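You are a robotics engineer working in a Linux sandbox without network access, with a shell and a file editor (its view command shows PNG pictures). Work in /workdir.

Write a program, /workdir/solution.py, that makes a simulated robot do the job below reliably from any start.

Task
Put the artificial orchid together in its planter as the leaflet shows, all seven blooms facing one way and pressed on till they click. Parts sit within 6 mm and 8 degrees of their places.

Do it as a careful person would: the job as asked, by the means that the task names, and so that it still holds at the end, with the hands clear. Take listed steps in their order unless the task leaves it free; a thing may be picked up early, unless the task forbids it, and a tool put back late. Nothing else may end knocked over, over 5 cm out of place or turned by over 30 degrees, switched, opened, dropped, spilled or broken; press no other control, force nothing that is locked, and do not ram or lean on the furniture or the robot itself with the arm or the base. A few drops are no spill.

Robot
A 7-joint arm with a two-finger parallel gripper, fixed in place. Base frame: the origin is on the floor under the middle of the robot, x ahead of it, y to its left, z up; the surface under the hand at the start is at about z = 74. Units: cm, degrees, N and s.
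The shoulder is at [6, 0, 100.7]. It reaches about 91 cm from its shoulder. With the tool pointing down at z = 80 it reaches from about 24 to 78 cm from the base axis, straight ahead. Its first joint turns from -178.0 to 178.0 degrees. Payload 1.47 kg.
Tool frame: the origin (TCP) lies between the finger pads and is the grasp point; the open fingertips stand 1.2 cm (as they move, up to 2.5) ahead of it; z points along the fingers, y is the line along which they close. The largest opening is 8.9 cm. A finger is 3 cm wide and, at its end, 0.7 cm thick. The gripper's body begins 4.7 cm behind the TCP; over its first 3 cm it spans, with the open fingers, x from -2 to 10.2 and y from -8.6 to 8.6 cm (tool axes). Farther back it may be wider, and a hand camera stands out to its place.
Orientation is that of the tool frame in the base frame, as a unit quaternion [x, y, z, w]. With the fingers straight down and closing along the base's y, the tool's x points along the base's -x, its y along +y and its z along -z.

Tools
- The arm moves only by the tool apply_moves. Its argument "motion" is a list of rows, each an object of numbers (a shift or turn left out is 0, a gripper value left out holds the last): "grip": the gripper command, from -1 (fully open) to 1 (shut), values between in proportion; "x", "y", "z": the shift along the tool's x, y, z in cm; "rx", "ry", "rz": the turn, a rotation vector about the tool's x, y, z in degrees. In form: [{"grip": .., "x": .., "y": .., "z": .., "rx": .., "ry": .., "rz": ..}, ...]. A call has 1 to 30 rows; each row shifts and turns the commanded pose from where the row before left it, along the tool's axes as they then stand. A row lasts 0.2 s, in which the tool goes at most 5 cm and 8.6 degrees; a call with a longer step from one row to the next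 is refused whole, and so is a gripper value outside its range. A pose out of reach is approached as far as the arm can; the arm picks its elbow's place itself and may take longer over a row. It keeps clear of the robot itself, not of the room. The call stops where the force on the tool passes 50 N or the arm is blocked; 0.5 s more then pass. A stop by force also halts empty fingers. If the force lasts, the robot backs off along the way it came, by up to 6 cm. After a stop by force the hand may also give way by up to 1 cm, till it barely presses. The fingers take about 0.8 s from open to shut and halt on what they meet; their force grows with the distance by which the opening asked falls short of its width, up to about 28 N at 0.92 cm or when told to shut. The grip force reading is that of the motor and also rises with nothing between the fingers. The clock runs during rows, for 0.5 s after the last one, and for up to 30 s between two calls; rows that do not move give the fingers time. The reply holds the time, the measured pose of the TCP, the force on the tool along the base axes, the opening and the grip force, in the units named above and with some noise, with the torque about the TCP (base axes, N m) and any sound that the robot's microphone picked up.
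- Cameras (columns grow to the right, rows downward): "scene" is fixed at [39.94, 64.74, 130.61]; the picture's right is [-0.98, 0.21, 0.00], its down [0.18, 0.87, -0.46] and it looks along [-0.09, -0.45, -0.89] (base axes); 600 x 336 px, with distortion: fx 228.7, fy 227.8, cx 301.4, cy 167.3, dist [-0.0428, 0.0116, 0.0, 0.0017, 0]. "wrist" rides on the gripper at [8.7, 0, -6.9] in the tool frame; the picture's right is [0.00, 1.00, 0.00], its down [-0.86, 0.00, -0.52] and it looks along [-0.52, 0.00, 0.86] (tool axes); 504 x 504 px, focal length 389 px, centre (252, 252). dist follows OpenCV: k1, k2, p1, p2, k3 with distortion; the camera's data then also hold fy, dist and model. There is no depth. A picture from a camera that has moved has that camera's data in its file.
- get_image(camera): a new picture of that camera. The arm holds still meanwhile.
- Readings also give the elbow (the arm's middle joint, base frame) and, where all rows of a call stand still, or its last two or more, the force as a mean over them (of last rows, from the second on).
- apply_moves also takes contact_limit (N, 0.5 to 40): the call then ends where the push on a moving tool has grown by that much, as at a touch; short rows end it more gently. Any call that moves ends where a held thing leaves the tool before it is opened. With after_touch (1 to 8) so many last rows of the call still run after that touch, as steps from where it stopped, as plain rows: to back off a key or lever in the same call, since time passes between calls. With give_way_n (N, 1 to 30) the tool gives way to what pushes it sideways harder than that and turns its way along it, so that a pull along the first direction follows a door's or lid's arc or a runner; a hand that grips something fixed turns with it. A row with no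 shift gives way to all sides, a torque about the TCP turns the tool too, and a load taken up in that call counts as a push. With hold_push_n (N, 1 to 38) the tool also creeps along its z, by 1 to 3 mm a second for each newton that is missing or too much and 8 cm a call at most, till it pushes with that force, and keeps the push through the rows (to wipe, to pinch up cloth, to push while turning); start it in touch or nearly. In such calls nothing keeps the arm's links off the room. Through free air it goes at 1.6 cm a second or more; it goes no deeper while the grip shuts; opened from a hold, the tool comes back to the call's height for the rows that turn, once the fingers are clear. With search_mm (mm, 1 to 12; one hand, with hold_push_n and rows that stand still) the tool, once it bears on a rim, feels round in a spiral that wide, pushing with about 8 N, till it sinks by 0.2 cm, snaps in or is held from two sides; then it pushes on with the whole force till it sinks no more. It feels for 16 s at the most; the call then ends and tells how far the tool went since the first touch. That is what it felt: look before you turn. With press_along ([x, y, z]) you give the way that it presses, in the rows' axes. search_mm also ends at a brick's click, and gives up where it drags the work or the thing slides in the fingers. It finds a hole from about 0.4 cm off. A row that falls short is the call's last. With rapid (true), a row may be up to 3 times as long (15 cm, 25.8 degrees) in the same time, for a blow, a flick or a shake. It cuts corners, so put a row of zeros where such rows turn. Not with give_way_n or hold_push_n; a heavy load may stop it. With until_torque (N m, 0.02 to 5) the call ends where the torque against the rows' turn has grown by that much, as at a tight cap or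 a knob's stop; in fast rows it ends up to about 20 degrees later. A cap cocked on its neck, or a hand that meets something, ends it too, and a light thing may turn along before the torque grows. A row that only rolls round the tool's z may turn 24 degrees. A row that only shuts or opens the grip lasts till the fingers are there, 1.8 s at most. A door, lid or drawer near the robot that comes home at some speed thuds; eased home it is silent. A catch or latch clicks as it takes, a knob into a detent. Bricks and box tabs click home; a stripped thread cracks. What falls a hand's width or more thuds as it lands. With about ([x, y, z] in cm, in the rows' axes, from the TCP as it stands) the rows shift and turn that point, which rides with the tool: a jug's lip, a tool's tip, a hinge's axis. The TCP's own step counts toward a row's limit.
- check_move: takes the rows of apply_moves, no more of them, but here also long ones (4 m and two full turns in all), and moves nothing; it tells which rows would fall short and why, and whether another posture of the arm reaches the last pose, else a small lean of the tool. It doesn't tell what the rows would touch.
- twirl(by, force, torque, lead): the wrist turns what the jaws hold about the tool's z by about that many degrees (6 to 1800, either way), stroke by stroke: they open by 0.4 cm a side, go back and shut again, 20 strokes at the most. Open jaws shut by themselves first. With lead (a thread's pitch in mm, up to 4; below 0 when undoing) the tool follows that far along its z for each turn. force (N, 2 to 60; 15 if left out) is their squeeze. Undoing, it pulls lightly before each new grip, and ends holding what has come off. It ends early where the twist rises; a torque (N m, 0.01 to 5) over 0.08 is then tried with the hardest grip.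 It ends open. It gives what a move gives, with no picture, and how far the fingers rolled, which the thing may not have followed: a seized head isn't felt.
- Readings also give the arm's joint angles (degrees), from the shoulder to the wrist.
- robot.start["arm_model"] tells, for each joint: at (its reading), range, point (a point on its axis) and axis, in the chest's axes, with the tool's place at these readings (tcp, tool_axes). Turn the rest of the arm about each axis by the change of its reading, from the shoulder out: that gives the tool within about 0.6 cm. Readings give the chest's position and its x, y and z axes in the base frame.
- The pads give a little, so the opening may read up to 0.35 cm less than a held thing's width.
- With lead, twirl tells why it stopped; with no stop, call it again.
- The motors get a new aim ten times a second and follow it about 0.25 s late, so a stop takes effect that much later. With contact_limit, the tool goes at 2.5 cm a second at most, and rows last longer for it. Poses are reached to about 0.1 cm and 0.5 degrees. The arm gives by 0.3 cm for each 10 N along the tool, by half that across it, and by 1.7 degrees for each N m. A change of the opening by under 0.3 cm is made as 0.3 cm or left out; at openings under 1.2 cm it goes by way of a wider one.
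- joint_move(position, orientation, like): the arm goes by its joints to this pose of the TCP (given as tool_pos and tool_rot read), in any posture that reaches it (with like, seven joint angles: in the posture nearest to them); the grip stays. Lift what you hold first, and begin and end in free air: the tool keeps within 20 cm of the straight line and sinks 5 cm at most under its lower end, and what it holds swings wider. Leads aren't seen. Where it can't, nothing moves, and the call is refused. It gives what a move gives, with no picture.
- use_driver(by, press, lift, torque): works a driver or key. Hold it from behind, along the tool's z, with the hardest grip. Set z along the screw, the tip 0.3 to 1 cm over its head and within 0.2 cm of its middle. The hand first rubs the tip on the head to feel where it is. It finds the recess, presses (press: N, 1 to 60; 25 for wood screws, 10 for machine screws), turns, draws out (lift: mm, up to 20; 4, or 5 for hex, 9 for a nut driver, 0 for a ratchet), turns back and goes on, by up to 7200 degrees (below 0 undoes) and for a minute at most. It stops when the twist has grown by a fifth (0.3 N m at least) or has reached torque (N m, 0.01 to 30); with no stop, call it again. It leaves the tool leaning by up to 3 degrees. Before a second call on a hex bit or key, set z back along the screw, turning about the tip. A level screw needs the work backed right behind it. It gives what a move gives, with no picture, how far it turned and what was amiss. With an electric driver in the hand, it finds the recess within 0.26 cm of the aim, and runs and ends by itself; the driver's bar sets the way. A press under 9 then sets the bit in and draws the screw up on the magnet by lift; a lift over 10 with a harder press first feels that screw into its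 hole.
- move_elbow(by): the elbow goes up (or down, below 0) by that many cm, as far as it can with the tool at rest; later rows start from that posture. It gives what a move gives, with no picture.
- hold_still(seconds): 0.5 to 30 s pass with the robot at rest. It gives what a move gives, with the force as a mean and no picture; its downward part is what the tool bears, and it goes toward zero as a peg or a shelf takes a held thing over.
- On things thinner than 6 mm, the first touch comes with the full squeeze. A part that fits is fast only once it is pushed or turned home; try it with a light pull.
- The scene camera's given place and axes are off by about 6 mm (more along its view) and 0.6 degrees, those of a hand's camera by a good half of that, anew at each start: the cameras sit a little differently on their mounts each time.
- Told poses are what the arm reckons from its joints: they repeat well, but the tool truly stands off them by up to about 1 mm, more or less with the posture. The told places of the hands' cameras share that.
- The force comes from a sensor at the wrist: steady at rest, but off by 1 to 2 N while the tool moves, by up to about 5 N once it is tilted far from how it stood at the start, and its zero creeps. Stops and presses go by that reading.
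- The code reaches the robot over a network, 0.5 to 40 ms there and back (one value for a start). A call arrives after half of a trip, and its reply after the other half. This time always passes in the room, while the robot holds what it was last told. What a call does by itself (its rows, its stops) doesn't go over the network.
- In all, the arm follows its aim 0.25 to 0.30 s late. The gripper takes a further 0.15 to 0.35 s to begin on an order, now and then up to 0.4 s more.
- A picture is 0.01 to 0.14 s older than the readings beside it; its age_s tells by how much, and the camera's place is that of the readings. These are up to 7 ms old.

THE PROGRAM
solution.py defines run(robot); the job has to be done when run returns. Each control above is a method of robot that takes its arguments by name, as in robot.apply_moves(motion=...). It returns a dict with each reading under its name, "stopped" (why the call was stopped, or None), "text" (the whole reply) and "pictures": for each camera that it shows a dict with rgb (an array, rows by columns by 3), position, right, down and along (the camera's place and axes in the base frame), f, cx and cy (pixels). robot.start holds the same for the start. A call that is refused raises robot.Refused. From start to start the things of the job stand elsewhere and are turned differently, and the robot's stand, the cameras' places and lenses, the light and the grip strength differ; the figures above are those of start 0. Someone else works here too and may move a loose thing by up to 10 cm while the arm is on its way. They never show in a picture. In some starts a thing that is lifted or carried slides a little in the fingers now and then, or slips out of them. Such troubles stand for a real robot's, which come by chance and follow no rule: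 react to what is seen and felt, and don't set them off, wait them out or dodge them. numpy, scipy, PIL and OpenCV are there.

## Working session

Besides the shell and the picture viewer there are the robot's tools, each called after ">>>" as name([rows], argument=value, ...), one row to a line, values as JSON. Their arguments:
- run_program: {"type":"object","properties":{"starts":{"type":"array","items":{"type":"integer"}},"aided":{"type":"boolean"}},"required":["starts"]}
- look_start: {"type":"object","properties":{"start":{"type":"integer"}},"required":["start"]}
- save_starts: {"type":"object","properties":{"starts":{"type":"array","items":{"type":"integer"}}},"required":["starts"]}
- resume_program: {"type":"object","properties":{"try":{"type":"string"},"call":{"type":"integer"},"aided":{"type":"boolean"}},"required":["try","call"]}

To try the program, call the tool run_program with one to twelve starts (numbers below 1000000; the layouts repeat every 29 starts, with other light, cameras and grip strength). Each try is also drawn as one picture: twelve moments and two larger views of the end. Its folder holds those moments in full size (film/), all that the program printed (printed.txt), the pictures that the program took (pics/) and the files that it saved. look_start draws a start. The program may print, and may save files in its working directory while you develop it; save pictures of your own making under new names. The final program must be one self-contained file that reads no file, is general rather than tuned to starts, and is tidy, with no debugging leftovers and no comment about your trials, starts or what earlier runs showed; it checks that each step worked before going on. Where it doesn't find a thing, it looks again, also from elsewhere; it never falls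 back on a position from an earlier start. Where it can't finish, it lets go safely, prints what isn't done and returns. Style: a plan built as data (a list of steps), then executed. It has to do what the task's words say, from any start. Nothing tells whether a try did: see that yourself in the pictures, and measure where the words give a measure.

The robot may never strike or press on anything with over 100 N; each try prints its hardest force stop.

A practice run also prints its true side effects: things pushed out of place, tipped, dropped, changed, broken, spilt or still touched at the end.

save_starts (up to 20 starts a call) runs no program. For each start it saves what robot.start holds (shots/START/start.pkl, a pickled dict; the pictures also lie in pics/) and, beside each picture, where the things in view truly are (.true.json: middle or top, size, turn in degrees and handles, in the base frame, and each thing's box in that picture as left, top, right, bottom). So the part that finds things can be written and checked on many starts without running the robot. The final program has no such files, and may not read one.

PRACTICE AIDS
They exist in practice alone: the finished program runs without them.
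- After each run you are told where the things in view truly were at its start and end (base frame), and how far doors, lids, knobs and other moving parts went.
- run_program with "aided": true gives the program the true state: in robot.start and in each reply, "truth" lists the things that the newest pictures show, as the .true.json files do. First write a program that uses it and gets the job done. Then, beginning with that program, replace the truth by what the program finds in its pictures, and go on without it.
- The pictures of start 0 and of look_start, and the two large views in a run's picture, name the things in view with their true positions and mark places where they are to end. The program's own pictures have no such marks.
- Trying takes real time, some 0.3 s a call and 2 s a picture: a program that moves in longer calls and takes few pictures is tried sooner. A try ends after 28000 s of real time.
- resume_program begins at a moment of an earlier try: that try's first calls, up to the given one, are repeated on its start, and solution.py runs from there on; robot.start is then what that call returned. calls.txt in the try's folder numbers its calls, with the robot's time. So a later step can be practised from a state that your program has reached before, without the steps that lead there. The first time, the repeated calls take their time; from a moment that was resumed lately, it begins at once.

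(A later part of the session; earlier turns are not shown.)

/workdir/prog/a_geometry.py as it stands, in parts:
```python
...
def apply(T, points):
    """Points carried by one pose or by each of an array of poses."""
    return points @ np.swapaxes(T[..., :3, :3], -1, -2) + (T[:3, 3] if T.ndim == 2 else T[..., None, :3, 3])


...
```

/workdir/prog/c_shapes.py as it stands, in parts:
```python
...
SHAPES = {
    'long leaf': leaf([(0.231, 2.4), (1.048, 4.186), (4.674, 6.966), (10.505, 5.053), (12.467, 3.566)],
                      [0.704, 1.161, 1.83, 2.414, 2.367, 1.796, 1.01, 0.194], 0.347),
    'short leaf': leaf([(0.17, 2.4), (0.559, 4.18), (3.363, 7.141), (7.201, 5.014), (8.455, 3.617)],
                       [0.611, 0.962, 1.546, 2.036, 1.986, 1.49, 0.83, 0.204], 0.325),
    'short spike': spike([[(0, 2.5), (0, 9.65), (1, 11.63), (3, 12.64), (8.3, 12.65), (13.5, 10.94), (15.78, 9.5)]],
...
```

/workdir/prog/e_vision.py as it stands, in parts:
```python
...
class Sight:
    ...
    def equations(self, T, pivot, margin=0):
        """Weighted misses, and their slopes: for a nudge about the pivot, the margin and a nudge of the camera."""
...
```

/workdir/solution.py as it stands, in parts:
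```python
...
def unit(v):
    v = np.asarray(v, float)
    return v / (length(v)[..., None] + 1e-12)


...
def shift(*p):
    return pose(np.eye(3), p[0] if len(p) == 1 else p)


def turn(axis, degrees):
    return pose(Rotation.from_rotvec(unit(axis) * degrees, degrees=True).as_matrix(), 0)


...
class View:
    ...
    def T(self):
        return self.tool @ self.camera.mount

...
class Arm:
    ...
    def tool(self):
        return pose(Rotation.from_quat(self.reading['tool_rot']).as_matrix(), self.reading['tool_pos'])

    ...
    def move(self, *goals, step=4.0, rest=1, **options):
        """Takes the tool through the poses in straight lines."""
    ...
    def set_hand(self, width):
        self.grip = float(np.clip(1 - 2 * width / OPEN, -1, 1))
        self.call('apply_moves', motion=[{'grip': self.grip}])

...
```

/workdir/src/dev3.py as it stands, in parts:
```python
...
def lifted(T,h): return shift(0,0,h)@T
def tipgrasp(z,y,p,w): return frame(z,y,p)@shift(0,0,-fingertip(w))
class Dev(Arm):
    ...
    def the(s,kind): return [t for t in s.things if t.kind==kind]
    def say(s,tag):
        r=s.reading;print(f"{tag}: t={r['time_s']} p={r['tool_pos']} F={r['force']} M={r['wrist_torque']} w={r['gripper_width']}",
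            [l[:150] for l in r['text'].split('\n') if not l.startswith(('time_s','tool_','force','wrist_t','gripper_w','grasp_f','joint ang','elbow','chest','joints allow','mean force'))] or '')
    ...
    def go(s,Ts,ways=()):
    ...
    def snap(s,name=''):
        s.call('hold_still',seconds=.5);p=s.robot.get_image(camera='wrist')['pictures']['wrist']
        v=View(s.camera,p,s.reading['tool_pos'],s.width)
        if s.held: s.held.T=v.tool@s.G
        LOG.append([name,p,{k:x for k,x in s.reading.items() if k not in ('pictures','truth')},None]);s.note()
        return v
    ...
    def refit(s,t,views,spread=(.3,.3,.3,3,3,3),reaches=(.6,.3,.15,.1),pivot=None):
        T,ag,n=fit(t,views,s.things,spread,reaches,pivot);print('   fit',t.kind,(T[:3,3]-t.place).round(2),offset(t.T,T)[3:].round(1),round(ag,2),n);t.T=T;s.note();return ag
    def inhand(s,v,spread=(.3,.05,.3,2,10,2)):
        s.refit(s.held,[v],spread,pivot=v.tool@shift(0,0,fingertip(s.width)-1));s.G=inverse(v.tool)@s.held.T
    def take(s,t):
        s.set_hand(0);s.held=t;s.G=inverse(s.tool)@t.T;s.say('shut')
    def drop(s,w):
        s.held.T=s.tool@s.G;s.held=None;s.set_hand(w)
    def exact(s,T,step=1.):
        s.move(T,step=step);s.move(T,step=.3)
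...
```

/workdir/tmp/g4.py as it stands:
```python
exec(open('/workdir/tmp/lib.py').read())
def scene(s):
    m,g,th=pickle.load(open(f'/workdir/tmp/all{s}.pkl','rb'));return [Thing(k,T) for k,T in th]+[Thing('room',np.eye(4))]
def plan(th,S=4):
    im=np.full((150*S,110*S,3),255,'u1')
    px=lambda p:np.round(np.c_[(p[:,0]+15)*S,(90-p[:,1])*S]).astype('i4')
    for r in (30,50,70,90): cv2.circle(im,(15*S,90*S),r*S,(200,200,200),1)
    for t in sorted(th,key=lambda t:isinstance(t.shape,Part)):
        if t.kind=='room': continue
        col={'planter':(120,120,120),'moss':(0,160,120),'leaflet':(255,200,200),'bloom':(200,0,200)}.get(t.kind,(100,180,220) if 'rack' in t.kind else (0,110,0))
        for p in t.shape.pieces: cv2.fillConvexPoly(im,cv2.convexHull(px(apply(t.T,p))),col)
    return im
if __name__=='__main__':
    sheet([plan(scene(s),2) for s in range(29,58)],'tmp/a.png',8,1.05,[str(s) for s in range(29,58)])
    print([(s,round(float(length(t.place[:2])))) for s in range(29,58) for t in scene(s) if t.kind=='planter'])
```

View /workdir/tmp/a.png

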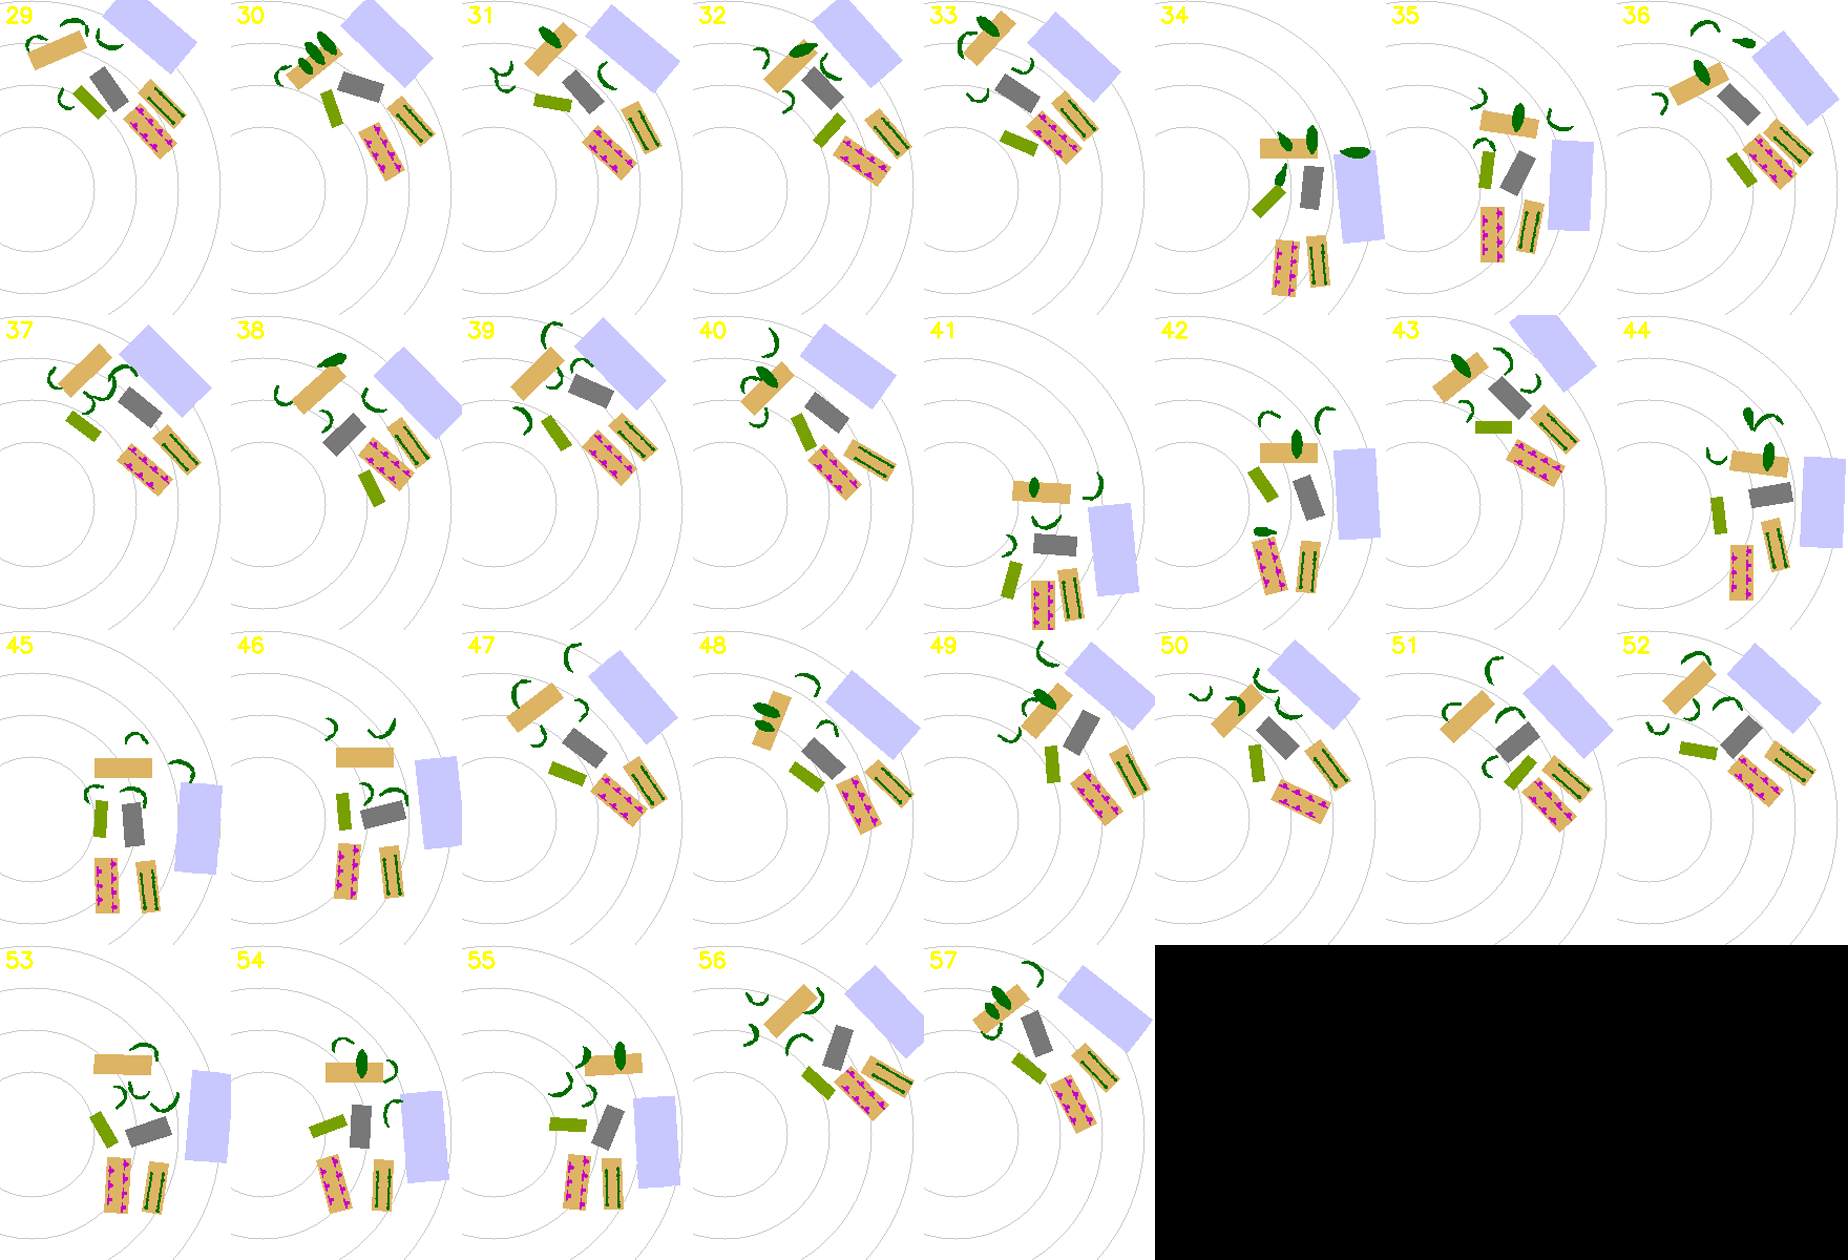

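```bash
cd /workdir && cat > src/r5.py <<'E'
def run(robot):
    a=Dev(robot,'/workdir/tmp/all39.pkl')
    a.move(lifted(a.tool,12),rest=0)
    pl,=a.the('planter');a.set_hand(3.2)
    side=-np.sign(np.dot(pl.T[:3,1],pl.place))
    Gs=[tipgrasp(-Z,y,[0,side*3.64,-2.2],1.5) for y in (Y,-Y)]
    i=a.go([lifted(pl.T@G,6) for G in Gs],[-6*Z])
    v=a.snap('pre');a.refit(pl,[v],(.3,.3,.05,.1,.1,2))
    a.exact(pl.T@Gs[i],2);a.take(pl)
    for k in range(5):
        a.move(lifted(a.tool,.4),step=.3,rest=3);a.say('lift')
    v=a.snap('held');a.inhand(v,(.5,.1,.5,10,10,2))
    a.move(lifted(a.tool,-3),step=.5,contact_limit=8);a.say('down')
    d=-unit(pl.place*(1,1,0))
    for k in range(5):
        a.move(shift(2*d)@a.tool,step=.5,rest=0);a.say('drag')
    for k in range(4):
        a.move(a.tool@turn(Z,-10),step=.5,rest=0);a.say('turn')
    v=a.snap('dragged');a.inhand(v,(.5,.1,.5,10,10,2))
    a.drop(3.2);a.move(lifted(a.tool,8))
E
cat prog/*.py src/dev3.py src/r5.py > solution.py
```

```text
(no output)
```

>>> run_program(starts=[39], aided=true)

```text
start 39: the program ran to its end; ended at 45 s after 29 calls; force stops 0; side effects: none; picture: runs/026_start39/film.png
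truly, at the start (base frame, cm): stone planter middle [46.2, 53.9, 77.5], turned 157.0 degrees; moss block middle [29.6, 34.0, 76.0], turned -56.0 degrees; long leaf middle [27.4, 80.5, 75.3], turned -100.0 degrees; long leaf middle [12.6, 40.5, 74.9], turned 138.0 degrees; short leaf middle [41.3, 65.4, 75.2], turned -128.0 degrees; short leaf middle [28.4, 59.7, 75.2], turned -154.0 degrees; short flower spike middle [65.5, 28.9, 82.7], turned -45.0 degrees; tall flower spike middle [69.2, 33.0, 86.7], turned -45.0 degrees; orchid bloom middle [50.1, 32.0, 78.5], turned -45.0 degrees; orchid bloom middle [55.0, 27.2, 78.5], turned -45.0 degrees; orchid bloom middle [59.8, 22.4, 78.5], turned -45.0 degrees; orchid bloom middle [64.6, 17.6, 78.5], turned -45.0 degrees; orchid bloom middle [47.7, 24.8, 78.5], turned -45.0 degrees; orchid bloom middle [52.6, 20.0, 78.5], turned -45.0 degrees; orchid bloom middle [57.4, 15.2, 78.5], turned -45.0 degrees; bloom peg block middle [54.9, 22.3, 75.9], turned -45.0 degrees
truly, at the end (base frame, cm): stone planter middle [36.1, 40.1, 77.5], turned 174.0 degrees; moss block middle [27.8, 31.6, 76.0], turned -37.0 degrees; long leaf middle [27.4, 80.5, 75.3], turned -100.0 degrees; long leaf middle [12.6, 40.5, 74.9], turned 138.0 degrees; short leaf middle [41.3, 65.4, 75.2], turned -128.0 degrees; short leaf middle [28.4, 59.7, 75.2], turned -154.0 degrees; short flower spike middle [65.5, 28.9, 82.7], turned -45.0 degrees; tall flower spike middle [69.2, 33.0, 86.7], turned -45.0 degrees; orchid bloom middle [50.1, 32.0, 78.5], turned -45.0 degrees; orchid bloom middle [55.0, 27.2, 78.5], turned -45.0 degrees; orchid bloom middle [59.8, 22.4, 78.5], turned -45.0 degrees; orchid bloom middle [64.6, 17.6, 78.5], turned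 -45.0 degrees; orchid bloom middle [47.7, 24.8, 78.5], turned -45.0 degrees; orchid bloom middle [52.6, 20.0, 78.5], turned -45.0 degrees; orchid bloom middle [57.4, 15.2, 78.5], turned -45.0 degrees; leaf block middle [20.5, 62.2, 75.5], turned -45.0 degrees
   fit planter [-0.05 -0.13  0.  ] [-0.   0.   1.2] 0.48 101
shut: t=16.1 p=[44.78, 50.35, 81.34] F=[0.0, 0.1, 0.9] M=[-0.09, -0.03, -0.17] w=1.52 
lift: t=17.7 p=[44.78, 50.35, 81.34] F=[2.4, 3.0, -5.2] M=[0.11, -0.05, 0.02] w=1.52 
lift: t=19.3 p=[44.75, 50.27, 81.48] F=[2.6, 3.0, -8.8] M=[0.3, -0.18, 0.02] w=1.52 
lift: t=20.9 p=[44.68, 50.15, 81.53] F=[2.0, 2.2, -12.9] M=[0.5, -0.28, -0.06] w=1.55 
lift: t=22.5 p=[44.71, 50.23, 82.1] F=[0.5, -0.4, -18.2] M=[0.46, -0.35, 0.05] w=1.65 
lift: t=24.1 p=[44.65, 50.24, 82.42] F=[-0.5, -0.2, -18.3] M=[0.37, -0.34, 0.06] w=1.73 
   fit planter [-0.04 -0.09  0.12] [-3.6  0.5 -0.1] 0.85 39
down: t=27.6 p=[45.04, 50.77, 81.52] F=[-1.4, -1.8, -2.6] M=[-0.01, -0.03, -0.02] w=1.52 ["stopped in row 8: the force on the tool changed by as much as was asked; the commanded pose now lies on the row's line, as far along as the tool got"]
drag: t=29.0 p=[44.07, 49.62, 81.75] F=[6.6, 7.1, -3.6] M=[0.18, -0.06, 0.0] w=1.52 
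drag: t=30.4 p=[42.76, 48.1, 81.81] F=[5.6, 6.9, -3.4] M=[0.1, -0.24, -0.08] w=1.52 
drag: t=31.8 p=[41.51, 46.67, 81.84] F=[6.4, 7.0, -3.6] M=[0.24, -0.14, 0.03] w=1.52 
drag: t=33.2 p=[40.22, 45.19, 81.88] F=[6.9, 7.3, -4.0] M=[0.22, -0.11, -0.06] w=1.52 
drag: t=34.6 p=[38.88, 43.72, 81.87] F=[5.9, 6.9, -4.8] M=[0.13, -0.32, -0.11] w=1.52 
turn: t=35.8 p=[38.2, 43.54, 81.61] F=[-4.8, 2.4, -3.3] M=[-0.03, 0.1, -0.91] w=1.68 
turn: t=37.0 p=[38.29, 43.48, 81.6] F=[-3.7, 1.9, -3.5] M=[-0.11, 0.14, -1.08] w=2.2 
turn: t=38.4 p=[38.27, 43.46, 81.63] F=[-3.6, 1.6, -2.6] M=[-0.16, -0.04, -1.1] w=2.6 
turn: t=39.6 p=[38.22, 43.42, 81.67] F=[-7.3, 1.0, -2.2] M=[-0.38, -0.08, -1.07] w=2.88 
   fit planter [ 0.24 -0.1   0.66] [-5.3 -8.7  0.7] 0.11 47
```

```bash
cd /workdir && ls runs/026_start39/pics | head; cat > tmp/g5.py <<'E'
exec(open('/workdir/tmp/g4.py').read().split('def plan')[0])
for k in ('long leaf','short leaf'):
    U=np.array([np.r_[t.T[2,:3],t.T[2,3]-74,apply(t.T,t.shape.hull)[:,2].min()-74,s] for s in range(29,58) for t in scene(s) if t.kind==k])
    side=(np.abs(U[:,1])>.93)&(U[:,2]>0.15)
    print(k,side.sum(),np.median(np.abs(U[side]),0).round(2),np.median(U[side],0).round(2),U[side].std(0).round(2))
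    print(U[~side&(U[:,2]<.99)].round(2))
    sh=SHAPES[k];H=ConvexHull(sh.hull);d=-(H.equations[:,:3]@sh.middle+H.equations[:,3])
    for i in np.argsort(d)[:4]: print('  ',-H.equations[i,:3].round(2),d[i].round(2))
E
python tmp/g5.py
```

```text
000_scene.json
000_scene.png
000_wrist.json
000_wrist.png
006_wrist.json
006_wrist.png
018_wrist.json
018_wrist.png
033_wrist.json
033_wrist.png
long leaf 37 [3.00e-02 9.60e-01 2.70e-01 1.11e+00 1.00e-01 4.50e+01] [-3.00e-02  9.60e-01  2.70e-01  1.11e+00  9.00e-02  4.50e+01] [0.01 0.44 0.01 0.1  0.1  7.94]
[[-2.30e-01  1.00e-02  9.70e-01  2.46e+00  1.50e-01  3.20e+01]
 [ 2.20e-01  1.00e-01 -9.70e-01  5.27e+00  1.00e-01  3.40e+01]
 [-4.20e-01  0.00e+00  9.10e-01  2.24e+00  2.00e-02  3.80e+01]
 [-8.00e-02  9.20e-01  3.70e-01  6.50e-01 -5.90e-01  3.90e+01]
 [-2.00e-02  1.00e+00  0.00e+00  2.70e+00  8.00e-02  5.40e+01]]
   [ 0.18 -0.   -0.98] 1.8
   [ 0.18 -0.   -0.98] 1.8
   [ 0.13 -0.   -0.99] 1.82
   [ 0.23 -0.   -0.97] 1.82
short leaf 46 [2.0e-02 9.8e-01 2.1e-01 9.1e-01 5.0e-02 4.3e+01] [-2.0e-02  9.8e-01  2.1e-01  9.1e-01  2.0e-02  4.3e+01] [0.02 0.66 0.02 0.08 0.09 8.19]
[[ 6.10e-01  0.00e+00 -7.90e-01  3.13e+00 -8.00e-02  3.40e+01]
 [-3.20e-01 -0.00e+00  9.50e-01  2.45e+00  1.70e-01  3.40e+01]
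 [ 4.00e-01 -0.00e+00 -9.20e-01  4.43e+00  1.00e-01  3.60e+01]
 [ 3.80e-01 -0.00e+00 -9.30e-01  4.18e+00 -2.50e-01  4.20e+01]
 [ 4.00e-01 -0.00e+00 -9.10e-01  4.31e+00  1.00e-02  4.40e+01]
 [-9.00e-02 -8.30e-01  5.40e-01  2.22e+00  6.10e-01  5.00e+01]
 [-5.00e-01  5.60e-01  6.60e-01  1.91e+00 -4.00e-02  5.50e+01]
 [-8.00e-02  8.50e-01  5.20e-01 -7.80e-01 -2.34e+00  5.60e+01]]
   [0.   0.98 0.2 ] 1.64
   [-0.01  0.98  0.2 ] 1.64
   [-0.01  0.98  0.2 ] 1.64
   [0.01 0.98 0.2 ] 1.64
```

```bash
cd /workdir; wc -l prog/*.py src/*.py; cat prog/a_geometry.py prog/b_arm.py
```

```text
   125 prog/a_geometry.py
   133 prog/b_arm.py
   215 prog/c_shapes.py
   142 prog/d1_planning.py
   177 prog/d2_grasps.py
   460 prog/e_vision.py
    60 prog/f_control.py
    49 src/base.py
    49 src/dev.py
    39 src/dev2.py
    55 src/dev3.py
    10 src/ex1.py
    41 src/ex2.py
    31 src/ex3.py
    47 src/ex4.py
    40 src/ex5.py
    70 src/kin.py
    16 src/p1.py
    15 src/p2.py
    17 src/p3.py
    26 src/p4.py
    15 src/q1.py
    10 src/q2.py
    32 src/r1.py
    34 src/r2.py
     9 src/r3.py
    21 src/r4.py
    20 src/r5.py
    52 src/s1.py
  2010 total
"""Puts the artificial orchid together in its planter. Lengths are in cm, angles in degrees, forces in N."""
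import functools
import heapq
import itertools
import math

import cv2
import numpy as np
from scipy import ndimage
from scipy.interpolate import CubicSpline
from scipy.spatial import ConvexHull, cKDTree
from scipy.spatial.transform import Rotation

X, Y, Z = np.eye(3)
TABLE = 74.0


class Trouble(Exception):
    """A step did not work out."""


# ---------------------------------------------------------------- geometry
def sin(degrees):
    return np.sin(np.radians(degrees))


def cos(degrees):
    return np.cos(np.radians(degrees))


def length(v):
    return np.linalg.norm(v, axis=-1)


def unit(v):
    v = np.asarray(v, float)
    return v / (length(v)[..., None] + 1e-12)


def dots(a, b):
    return np.einsum('...i,...i->...', a, b)


def angle(a, b):
    return np.degrees(np.arccos(np.clip(dots(unit(a), unit(b)), -1, 1)))


def pose(R, p):
    T = np.eye(4)
    T[:3, :3], T[:3, 3] = R, p
    return T


def shift(*p):
    return pose(np.eye(3), p[0] if len(p) == 1 else p)


def turn(axis, degrees):
    return pose(Rotation.from_rotvec(unit(axis) * degrees, degrees=True).as_matrix(), 0)


def upright(x, y, z, yaw):
    return shift(x, y, z) @ turn(Z, yaw)


def frame(z, y, p):
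    """The pose at p whose z axis is z and whose y axis is nearest to y."""
    z = unit(z)
    y = unit(y - np.dot(y, z) * z)
    return pose(np.column_stack([np.cross(y, z), y, z]), p)


def inverse(T):
    return pose(T[:3, :3].T, -T[:3, :3].T @ T[:3, 3])


def nudge(v):
    """The pose given by a shift and a rotation vector."""
    return pose(Rotation.from_rotvec(v[3:6], degrees=True).as_matrix(), v[:3])


def offset(A, B):
    """Shift and rotation vector from pose A to pose B, in A's axes."""
    D = inverse(A) @ B
    return np.r_[D[:3, 3], Rotation.from_matrix(D[:3, :3]).as_rotvec(degrees=True)]


def apart(A, B):
    """Distance and angle between two poses."""
    v = offset(A, B)
    return length(v[:3]), length(v[3:])


def between(A, B, count):
    """Poses in equal steps from A, which is left out, to B."""
    v = offset(A, B)
    return [A @ nudge(v * (i + 1) / count) for i in range(count)]


def apply(T, points):
    """Points carried by one pose or by each of an array of poses."""
    return points @ np.swapaxes(T[..., :3, :3], -1, -2) + (T[:3, 3] if T.ndim == 2 else T[..., None, :3, 3])


def yaw_of(T):
    return math.degrees(math.atan2(T[1, 0], T[0, 0]))


def grid(*axes):
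    return np.array(list(itertools.product(*axes)), float)


def thin_out(points, cell):
    return points[np.unique(np.floor(points / cell), axis=0, return_index=True)[1]]


def spread_out(points, count):
    """So many of the points, as far from each other as can be."""
    chosen, gap = [], length(points - points.mean(0))
    for _ in range(min(count, len(points))):
        chosen.append(points[gap.argmax()])
        gap = np.minimum(gap if len(chosen) > 1 else np.inf, length(points - chosen[-1]))
    return np.array(chosen)


# ---------------------------------------------------------------- the arm and the hand
SHOULDER = np.array([6.0, 0.0, 100.7])
LINKS = [(0, 0, 0), (0, -90, 0), (0, 90, 29.3), (5.25, 90, 0), (7.75, 90, 34.25), (0, 90, 0), (7.6, -90, 24.7)]
LIMITS = np.array([[-175, 175], [-116, 118], [-175, 175], [-3, 181], [-175, 175], [-95, 178], [-175, 175.0]])
ARM_BALLS = np.array([  # link, centre in its frame, radius
    (1, 0, 0, 7, 5.5), (1, 0, -8, 8, 4.5), (1, 0, -15, 7, 5), (1, 0, -15, 0, 5), (2, 0, 0, -8, 5), (2, 3, 0, -2, 5.8),
    (3, 0, 0, 0, 5.8), (3, 0, 0, 7, 5), (3, 7, -6, 7, 4.5), (3, 7.75, -12, 3, 5), (4, 0, 0, -17, 4.4),
    (4, 0, 0, -11, 4.4), (4, 0, 5, -6, 4.2), (4, 0, 5, 0, 4.5), (4, 0, 0, -5, 4.2), (5, 0, 0, 0, 4.5),
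    (6, 0, 0, -26.5, 4.4), (6, 0, 0, -22, 4.4), (6, 0, 0, -18, 4.2)])
BASE_BALLS = np.array([(6, 0, z, 6) for z in (78, 85, 92, 100)], float)
OPEN = 8.8


def link_frames(q):
    """Frames (n, 7, 4, 4) of the seven links for joint angles (n, 7); the last is the tool's."""
    q = np.radians(np.atleast_2d(q))
    q[:, 3] = np.pi - q[:, 3]
    T = np.tile(shift(SHOULDER), (len(q), 1, 1))
    frames = []
    for i, (a, alpha, d) in enumerate(LINKS):
        ca, sa, c, s = cos(alpha), sin(alpha), np.cos(q[:, i]), np.sin(q[:, i])
        A = np.zeros_like(T)
        A[:, 0, 0], A[:, 0, 1], A[:, 0, 3] = c, -s, a
        A[:, 1, 0], A[:, 1, 1], A[:, 1, 2], A[:, 1, 3] = s * ca, c * ca, -sa, -sa * d
        A[:, 2, 0], A[:, 2, 1], A[:, 2, 2], A[:, 2, 3] = s * sa, c * sa, ca, ca * d
        A[:, 3, 3] = 1
        T = T @ A
        frames.append(T)
    return np.stack(frames, 1)


def tool_at(q):
    return link_frames(q)[0, 6]


def jacobian(frames):
    """How the tool shifts (m) and turns (rad) with each joint (rad)."""
    axes = frames[:, :, :3, 2] * np.array([1, 1, 1, -1, 1, 1, 1])[:, None]
    arms = (frames[:, 6:, :3, 3] - frames[:, :, :3, 3]) / 100
    return np.concatenate([np.cross(axes, arms), axes], 2).transpose(0, 2, 1)


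def follow(q, way, step=2.0):
    """Postures (steps, n, 7) that the arm passes from each of q as the tool shifts along the vector way."""
    count = max(1, math.ceil(length(way) / step))
    passed = [np.atleast_2d(q)]
    start = link_frames(q)[:, 6]
    for i in range(1, count + 1):
        q = passed[-1]
        for _ in range(2):
            frames = link_frames(q)
            J, T = jacobian(frames), frames[:, 6]
            twist = np.cross(T[:, :3, :3], start[:, :3, :3], axis=1).sum(2) / 2
            miss = np.c_[(start[:, :3, 3] + way * i / count - T[:, :3, 3]) / 100, twist]
            Jt = J.transpose(0, 2, 1)
            q = q + np.degrees(Jt @ np.linalg.solve(J @ Jt + 1e-5 * np.eye(6), miss[..., None]))[..., 0]
        passed.append(q)
    return np.array(passed)


def postures(T, step=6.0):
    """All joint angles within the limits that put the tool at T, with the last joint on a grid."""
    q7 = np.radians(np.arange(-171, 171.1, step))
    x6 = np.outer(np.cos(q7), T[:3, 0]) - np.outer(np.sin(q7), T[:3, 1])
    z6 = np.cross(x6, T[:3, 2])
    reach = T[:3, 3] - 24.7 * T[:3, 2] - 7.6 * x6 - SHOULDER
    upper, fore = math.hypot(29.3, 5.25), math.hypot(34.25, 7.75)
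    cos_elbow = (upper ** 2 + fore ** 2 - length(reach) ** 2) / (2 * upper * fore)
    q4 = np.arccos(np.clip(cos_elbow, -1, 1)) - math.atan2(5.25, 29.3) - math.atan2(7.75, 34.25)
    # In the arm's plane (out, up) the wrist lies towards w, and the forearm's axis points along f.
    f = np.stack([np.sin(q4), -np.cos(q4)], 1)
    w = unit(np.array([5.25, 29.3]) + 34.25 * f + 7.75 * np.stack([np.cos(q4), np.sin(q4)], 1))
    f_along, f_across = dots(f, w), f[:, 0] * w[:, 1] - f[:, 1] * w[:, 0]
    u = unit(reach)
    side = z6 - dots(z6, u)[:, None] * u
    # The plane swivels about u till the forearm's axis is square to the sixth joint's.
    cos_swivel = -f_along * dots(z6, u) / (f_across * length(side) + 1e-12)
    ok = (np.abs(cos_elbow) < 1) & (np.abs(cos_swivel) <= 1)
    q7, x6, z6, q4, w, u, side, cos_swivel, f_along, f_across = (
        a[ok] for a in (q7, x6, z6, q4, w, u, unit(side), cos_swivel, f_along, f_across))
    found = []
    for sign in (1, -1):
        v = cos_swivel[:, None] * side + sign * np.sqrt(1 - cos_swivel ** 2)[:, None] * np.cross(u, side)
        x3, z3 = w[:, :1] * u + w[:, 1:] * v, w[:, 1:] * u - w[:, :1] * v
        z5 = f_along[:, None] * u + f_across[:, None] * v
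        x4 = np.cos(q4)[:, None] * x3 + np.sin(q4)[:, None] * z3
        x5 = np.cross(z5, z6)
        q5 = np.arctan2(dots(np.cross(x4, x5), z5), dots(x4, x5))
        q6 = np.arctan2(dots(np.cross(x5, x6), z6), dots(x5, x6))
        for flip in (1, -1):
            q1 = np.arctan2(flip * z3[:, 1], flip * z3[:, 0])
            q2 = flip * np.arccos(np.clip(z3[:, 2], -1, 1))
            x2 = np.stack([np.cos(q1) * np.cos(q2), np.sin(q1) * np.cos(q2), -np.sin(q2)], 1)
            q3 = np.arctan2(dots(np.cross(x2, x3), z3), dots(x2, x3))
            found.append(np.degrees(np.stack([q1, q2, q3, np.pi - q4, q5, q6, q7], 1)))
    q = np.concatenate(found)
    return q[limit_room(q) > 0]


def limit_room(q):
    return np.minimum(q - LIMITS[:, 0], LIMITS[:, 1] - q).min(-1)


def awkwardness(q):
    """A cost for postures with a low elbow, near a joint's limit or near a singularity."""
    frames = link_frames(q)
    ease = np.linalg.svd(jacobian(frames) * np.array([1, 1, 1, .3, .3, .3])[:, None], compute_uv=False)[:, -1]
    return (4 * np.maximum(0, 124 - frames[:, 3, 2, 3]) + 4 * np.maximum(0, 20 - limit_room(q))
            + 3000 * np.maximum(0, 0.05 - ease) + np.maximum(0, np.abs(np.atleast_2d(q)[:, 2]) - 90))


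def fingertip(width):
    """How far the fingertips stand ahead of the TCP."""
    return math.sqrt(5.5 ** 2 - (width / 2 - 0.9) ** 2) - 2.99


@functools.lru_cache(None)
def hand_balls(width, fine=False):
    """Balls (x, y, z, radius) that fill the hand, in the tool frame."""
    if fine:
        finger = [grid(np.linspace(-1.15, 1.15, 6), [0.35], np.linspace(-3.65, -0.35, 8), [0.35]),
                  grid(np.linspace(-1.35, 1.35, 7), [0.15, 0.55], [-0.15], [0.15]),
                  grid([-0.45, 0.45], [1.0], np.linspace(-3.7, -1.45, 4), [0.52])]
    else:
        finger = [grid([-0.8, 0.8], [0.5], [-0.7, -2.0, -3.2], [1.05])]
    finger += [grid([-0.65, 0.65], [0.95], [-4.6], [0.98]), [(0, 2.0, -5.8, 1.2), (0, 2.7, -7.4, 1.4), (0, 0.6, -6.2, 1)]]
    finger = np.concatenate(finger) + (0, width / 2, fingertip(width), 0)
    body = [grid([0], [-3, 0, 3], [-7], [2.6]), grid([0], [-1.8, 1.8], [-10.5], [3.7]),
            [(0, 0, -14, 4.4), (-4, 0, -9.6, 2.3), (-4, 0, -11, 2.3)],
            [(9.2, 0, -8.2, 2.3), (7, 0, -9.9, 1.4), (5, 0, -11.4, 1.4)]]
    return np.concatenate([finger, finger * (1, -1, 1, 1)] + body)
```

```bash
cd /workdir; cat prog/c_shapes.py
```

```text
# ---------------------------------------------------------------- the things
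class Block:
    """A thing made of boxes, each a pose and half sizes, with marks: edges where it shows light against dark."""

    def __init__(self, *boxes, marks=()):
        self.boxes = [(T, np.array(half, float)) for T, half in boxes]
        self.marks = np.concatenate(marks) if marks else None
        self.pieces = [apply(T, grid([-1, 1], [-1, 1], [-1, 1]) * half) for T, half in self.boxes]
        self.middle, self.hull = self.pieces[0].mean(0), np.concatenate(self.pieces)

    def distance(self, points):
        least = np.full(len(points), np.inf)
        for T, half in self.boxes:
            out = np.abs((points - T[:3, 3]) @ T[:3, :3]) - half
            least = np.minimum(least, length(np.maximum(out, 0)) + np.minimum(out.max(1), 0))
        return least

    def crosses(self, eye, points):
        """Which of the lines from the eye to the points pass through the thing."""
        crossed = np.zeros(len(points), bool)
        for T, half in self.boxes:
            origin, way = (eye - T[:3, 3]) @ T[:3, :3], (points - eye) @ T[:3, :3] + 1e-9
            a, b = (-half - origin) / way, (half - origin) / way
            enter, leave = np.minimum(a, b).max(1), np.maximum(a, b).min(1)
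            crossed |= (enter < leave) & (leave > 0) & (enter < 1 - 0.1 / length(way))
        return crossed

    def skin(self):
        return skin_of(self.pieces, 0.5)


class Part:
    """A thing made of convex pieces, each an array of corners, listed by colour."""

    def __init__(self, **coloured):
        self.coloured = coloured
        self.pieces = sum(coloured.values(), [])
        self.skin = skin_of(self.pieces, 0.2)
        self.tree = cKDTree(self.skin)
        self.low, self.high = self.skin.min(0), self.skin.max(0)
        self.middle = self.skin.mean(0)
        self.hull = self.skin[ConvexHull(self.skin).vertices]
        self.spots = {colour: spread_out(skin_of(pieces, 0.4), 48 // len(coloured)) for colour, pieces in coloured.items()}

    def gaps(self):
        """The distance to the skin on a grid round the part."""
        axes = [np.arange(a - 6, b + 6.3, 0.3) for a, b in zip(self.low, self.high)]
        return self.tree.query(np.stack(np.meshgrid(*axes, indexing='ij'), -1), eps=0.2)[0]

    def distance(self, points):
        least = length(np.maximum(0, np.maximum(self.low - points, points - self.high)))
        near = least < 6
        least[near] = ndimage.map_coordinates(self.gaps, (points[near] - self.low + 6).T / 0.3, order=1)
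        near = least < 0.6
        least[near] = self.tree.query(points[near])[0]
        return least


def skin_of(pieces, cell):
    """Points spread over the surfaces of convex pieces."""
    points = []
    for piece in pieces:
        for corners in piece[ConvexHull(piece, qhull_options='QJ').simplices]:
            n = math.ceil(length(corners - np.roll(corners, 1, 0)).max() / cell * 1.3)
            a, b = np.triu_indices(n + 1)
            points.append(np.c_[a, b - a, n - b] / n @ corners)
    return thin_out(np.concatenate(points), cell)


def slab(half_x, half_y, height):
    """A box that hangs below its frame."""
    return shift(0, 0, -height / 2), (half_x, half_y, height / 2)


def border(half_x, half_y, T=np.eye(4), count=12, light_inside=True):
    """Marks round a rectangle: for each a point, a second along the edge and a third on the dark side."""
    out = 1 if light_inside else -1
    marks = []
    for side in (1, -1):
        for across, along, a, b in ((X, Y, half_x, half_y), (Y, X, half_y, half_x)):
            spots = np.linspace(-1, 1, max(4, round(count * b / max(a, b))) + 2)[1:-1]
            marks += [side * a * across + spot * b * along + 0.05 * np.array([0 * X, along, out * side * across])
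                      for spot in spots]
    return apply(T, np.array(marks))


def lathe(profile, at=(0, 0, 0), sides=16):
    """A round piece from its radii and heights."""
    around = np.arange(sides) * 360 / sides
    return np.concatenate([np.c_[r * cos(around), r * sin(around), np.full(sides, z)] for r, z in profile]) + at


def rod(a, b, radius):
    size = length(b - a)
    ends = [(0.7 * radius, -0.7 * radius), (radius, 0), (radius, size), (0.7 * radius, size + 0.7 * radius)]
    return apply(frame(b - a, Y, a), lathe(ends, sides=10))


PEG = 2.27
COLLAR = 0.67


def plug():
    """The square peg and the round collar of a leaf or spike. The frame's origin is the collar's foot."""
    return [grid([-0.4, 0.4], [-0.4, 0.4], [0, -PEG]), lathe([(COLLAR, 0), (COLLAR, 2.02), (0.5, 2.7)])]


def leaf(rib, widths, fold):
    """A leaf arching towards +x, from the control points of its midrib and its half widths."""
    def curve(u):
        k = np.arange(5)
        return np.array([1, 4, 6, 4, 1]) * u[:, None] ** k * (1 - u[:, None]) ** (4 - k) @ np.insert(rib, 1, 0, 1)
    u = np.linspace(0, 1, 15)
    normal = np.cross(unit(curve(u + 1e-4) - curve(u - 1e-4)), Y)
    half = CubicSpline([0, .1, .25, .45, .65, .8, .92, 1], widths)(u)
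    section = [(0, 0, 0.09), (0.5, 0.12, 0.1), (1, fold, 0.115)]
    part = Part(green=plug() + [
        np.array([curve(u)[j] + side * half[j] * out * Y + (half[j] * rise + face * thick) * normal[j]
                  for j in (i, i + 1) for out, rise, thick in section for face in (1, -1)])
        for i in range(len(u) - 1) for side in (1, -1)])
    part.rib, part.normals, part.halves, part.fold = curve(u), normal, half, fold
    return part


PIN_FOOT, PIN_TOP = 0.89, 1.78


def spike(stems, pins):
    """A flower spike arching towards +x. The first stem ends in the bud; pins stand on the given nodes."""
    stems = [np.insert(np.array(stem, float), 1, 0, 1) for stem in stems]
    nodes = np.insert(np.array(pins, float), 1, 0, 1)
    pieces = plug() + [rod(a, b, 0.28) for stem in stems for a, b in zip(stem, stem[1:])]
    pieces.append(lathe([(0.66 * cos(a), 0.68 * sin(a)) for a in range(-75, 76, 30)], stems[0][-1], 10))
    for node in nodes:
        pieces += [lathe([(0.3, 0.1), (0.4, 0.45), (0.445, PIN_FOOT)], node, 12),
                   lathe([(0.19, PIN_FOOT), (0.19, PIN_TOP - 0.15), (0.1, PIN_TOP)], node, 10)]
    part = Part(green=pieces)
    part.stem, part.seats = stems[0], nodes + PIN_FOOT * Z
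    return part


CAP = 0.7


def bloom():
    """A bloom facing +x. The frame's origin is the foot of its cap."""
    u = np.array([0, .15, .3, .45, .6, .75, .85, .93, 1])
    petals = []
    for lean, size, width, peak, blunt, depth, slope in [
            (0, 2.417, 0.838, 1.442, 0.755, 0.786, 0.109), (79.5, 2.426, 1.248, 1.351, 0.661, 0.841, 0.12),
            (143.2, 2.477, 0.725, 1.57, 0.742, 0.823, 0.094), (180, 1.3, 0.44, 1.2, 0.6, 0.95, 0.42)]:
        half = width * np.sin(np.pi * (0.985 * u + 0.005) ** peak) ** blunt
        flat = np.array([(depth + slope * r + face, side * h, r)
                         for r, h in zip(u * size, half) for side in (1, -1) for face in (0.025, -0.025)])
        petals += [apply(shift(1.2 * Z) @ turn(X, a), flat) for a in {lean % 360, -lean % 360}]
    return Part(green=[lathe([(CAP, 0), (CAP, 1.75), (0.65, 1.86), (0.44, 2.0)], sides=24)], pink=petals)


SOCKETS = {'long leaf': [upright(6.6, 0, 0, 0), upright(-6.6, 0, 0, 180)],
           'short leaf': [upright(0, 1.4, 0, 90), upright(0, -1.4, 0, -90)],
           'spike': [upright(3, 0, 0, 0), upright(-3, 0, 0, 180)]}
LEAF_HOLES = [upright(x, -1.95, 0, 90) for x in (-11.1, -3.7, 3.7, 11.1)]
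POSTS = [upright(x, y, 1.87, -90) for x, y in [(-6.8, -3), (0, -3), (6.8, -3), (-10.2, 3.8), (-3.4, 3.8), (3.4, 3.8),
                                               (10.2, 3.8)]]
RACKS = {'leaf rack': [(kind, T) for T in LEAF_HOLES for kind in ('long leaf', 'short leaf')],
         'spike rack': [('short spike', upright(10, -2.8, 0, 180)), ('tall spike', upright(-4, 2.8, 0, 0))],
         'bloom rack': [('bloom', T) for T in POSTS]}
BOARD = turn(Y, 30) @ shift(0, 0, 15) @ turn(Y, 90)

SHAPES = {
    'long leaf': leaf([(0.231, 2.4), (1.048, 4.186), (4.674, 6.966), (10.505, 5.053), (12.467, 3.566)],
                      [0.704, 1.161, 1.83, 2.414, 2.367, 1.796, 1.01, 0.194], 0.347),
    'short leaf': leaf([(0.17, 2.4), (0.559, 4.18), (3.363, 7.141), (7.201, 5.014), (8.455, 3.617)],
                       [0.611, 0.962, 1.546, 2.036, 1.986, 1.49, 0.83, 0.204], 0.325),
    'short spike': spike([[(0, 2.5), (0, 9.65), (1, 11.63), (3, 12.64), (8.3, 12.65), (13.5, 10.94), (15.78, 9.5)]],
                         [(3, 12.64), (8.3, 12.65), (13.5, 10.94)]),
    'tall spike': spike([[(0, 2.5), (0, 16.65), (0.4, 18.87), (1.4, 20.27), (6.7, 20.47), (11.9, 18.16), (14.17, 16.41)],
                         [(0, 15.5), (-2.04, 17.46), (-4, 18.16)]],
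                        [(-4, 18.16), (1.4, 20.27), (6.7, 20.47), (11.9, 18.16)]),
    'bloom': bloom(),
    'moss': Block(slab(8.5, 2.8, 4), marks=[border(half, half, T, 4, half > 0.5) for half in (0.712, 0.386)
                                            for T in sum(SOCKETS.values(), [])]),
    'planter': Block(slab(10, 4.4, 7), marks=[border(10, 4.4, count=24), border(8.58, 2.88, np.eye(4), 24, False)]),
    'leaf rack': Block(slab(13.5, 4.5, 3), marks=[border(13.5, 4.5, count=24)]
                       + [border(0.445, 0.445, T, 4, False) for T in LEAF_HOLES]),
    'spike rack': Block(slab(12, 4.5, 3), marks=[border(12, 4.5, count=24)]),
    'bloom rack': Block(slab(13, 5.4, 1.2), marks=[border(13, 5.4, count=24)]),
    'leaflet': Block((BOARD @ shift(0, 0, 0.3), (15.2, 21.1, 0.3)), (shift(12, 0, 4), (7.5, 21.1, 4)),
                     marks=[border(15, 21, BOARD, 30)]),
    'room': Block((shift(0, 0, TABLE - 50), (200, 200, 50)), (shift(-10.2, 17.1, 120), (3, 3, 50)),
                  (shift(-10.2, 17.1, 150), (12, 12, 9))),
}


class Thing:
    def __init__(self, kind, T, shape=None):
        self.kind, self.shape, self.T = kind, shape or SHAPES[kind], T

    @property
    def place(self):
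        return self.T[:3, 3]

    def distance(self, points):
        return self.shape.distance(self.local(points))

    def local(self, points):
        return (points - self.T[:3, 3]) @ self.T[:3, :3]

    @property
    def middle(self):
        return apply(self.T, self.shape.middle)
```

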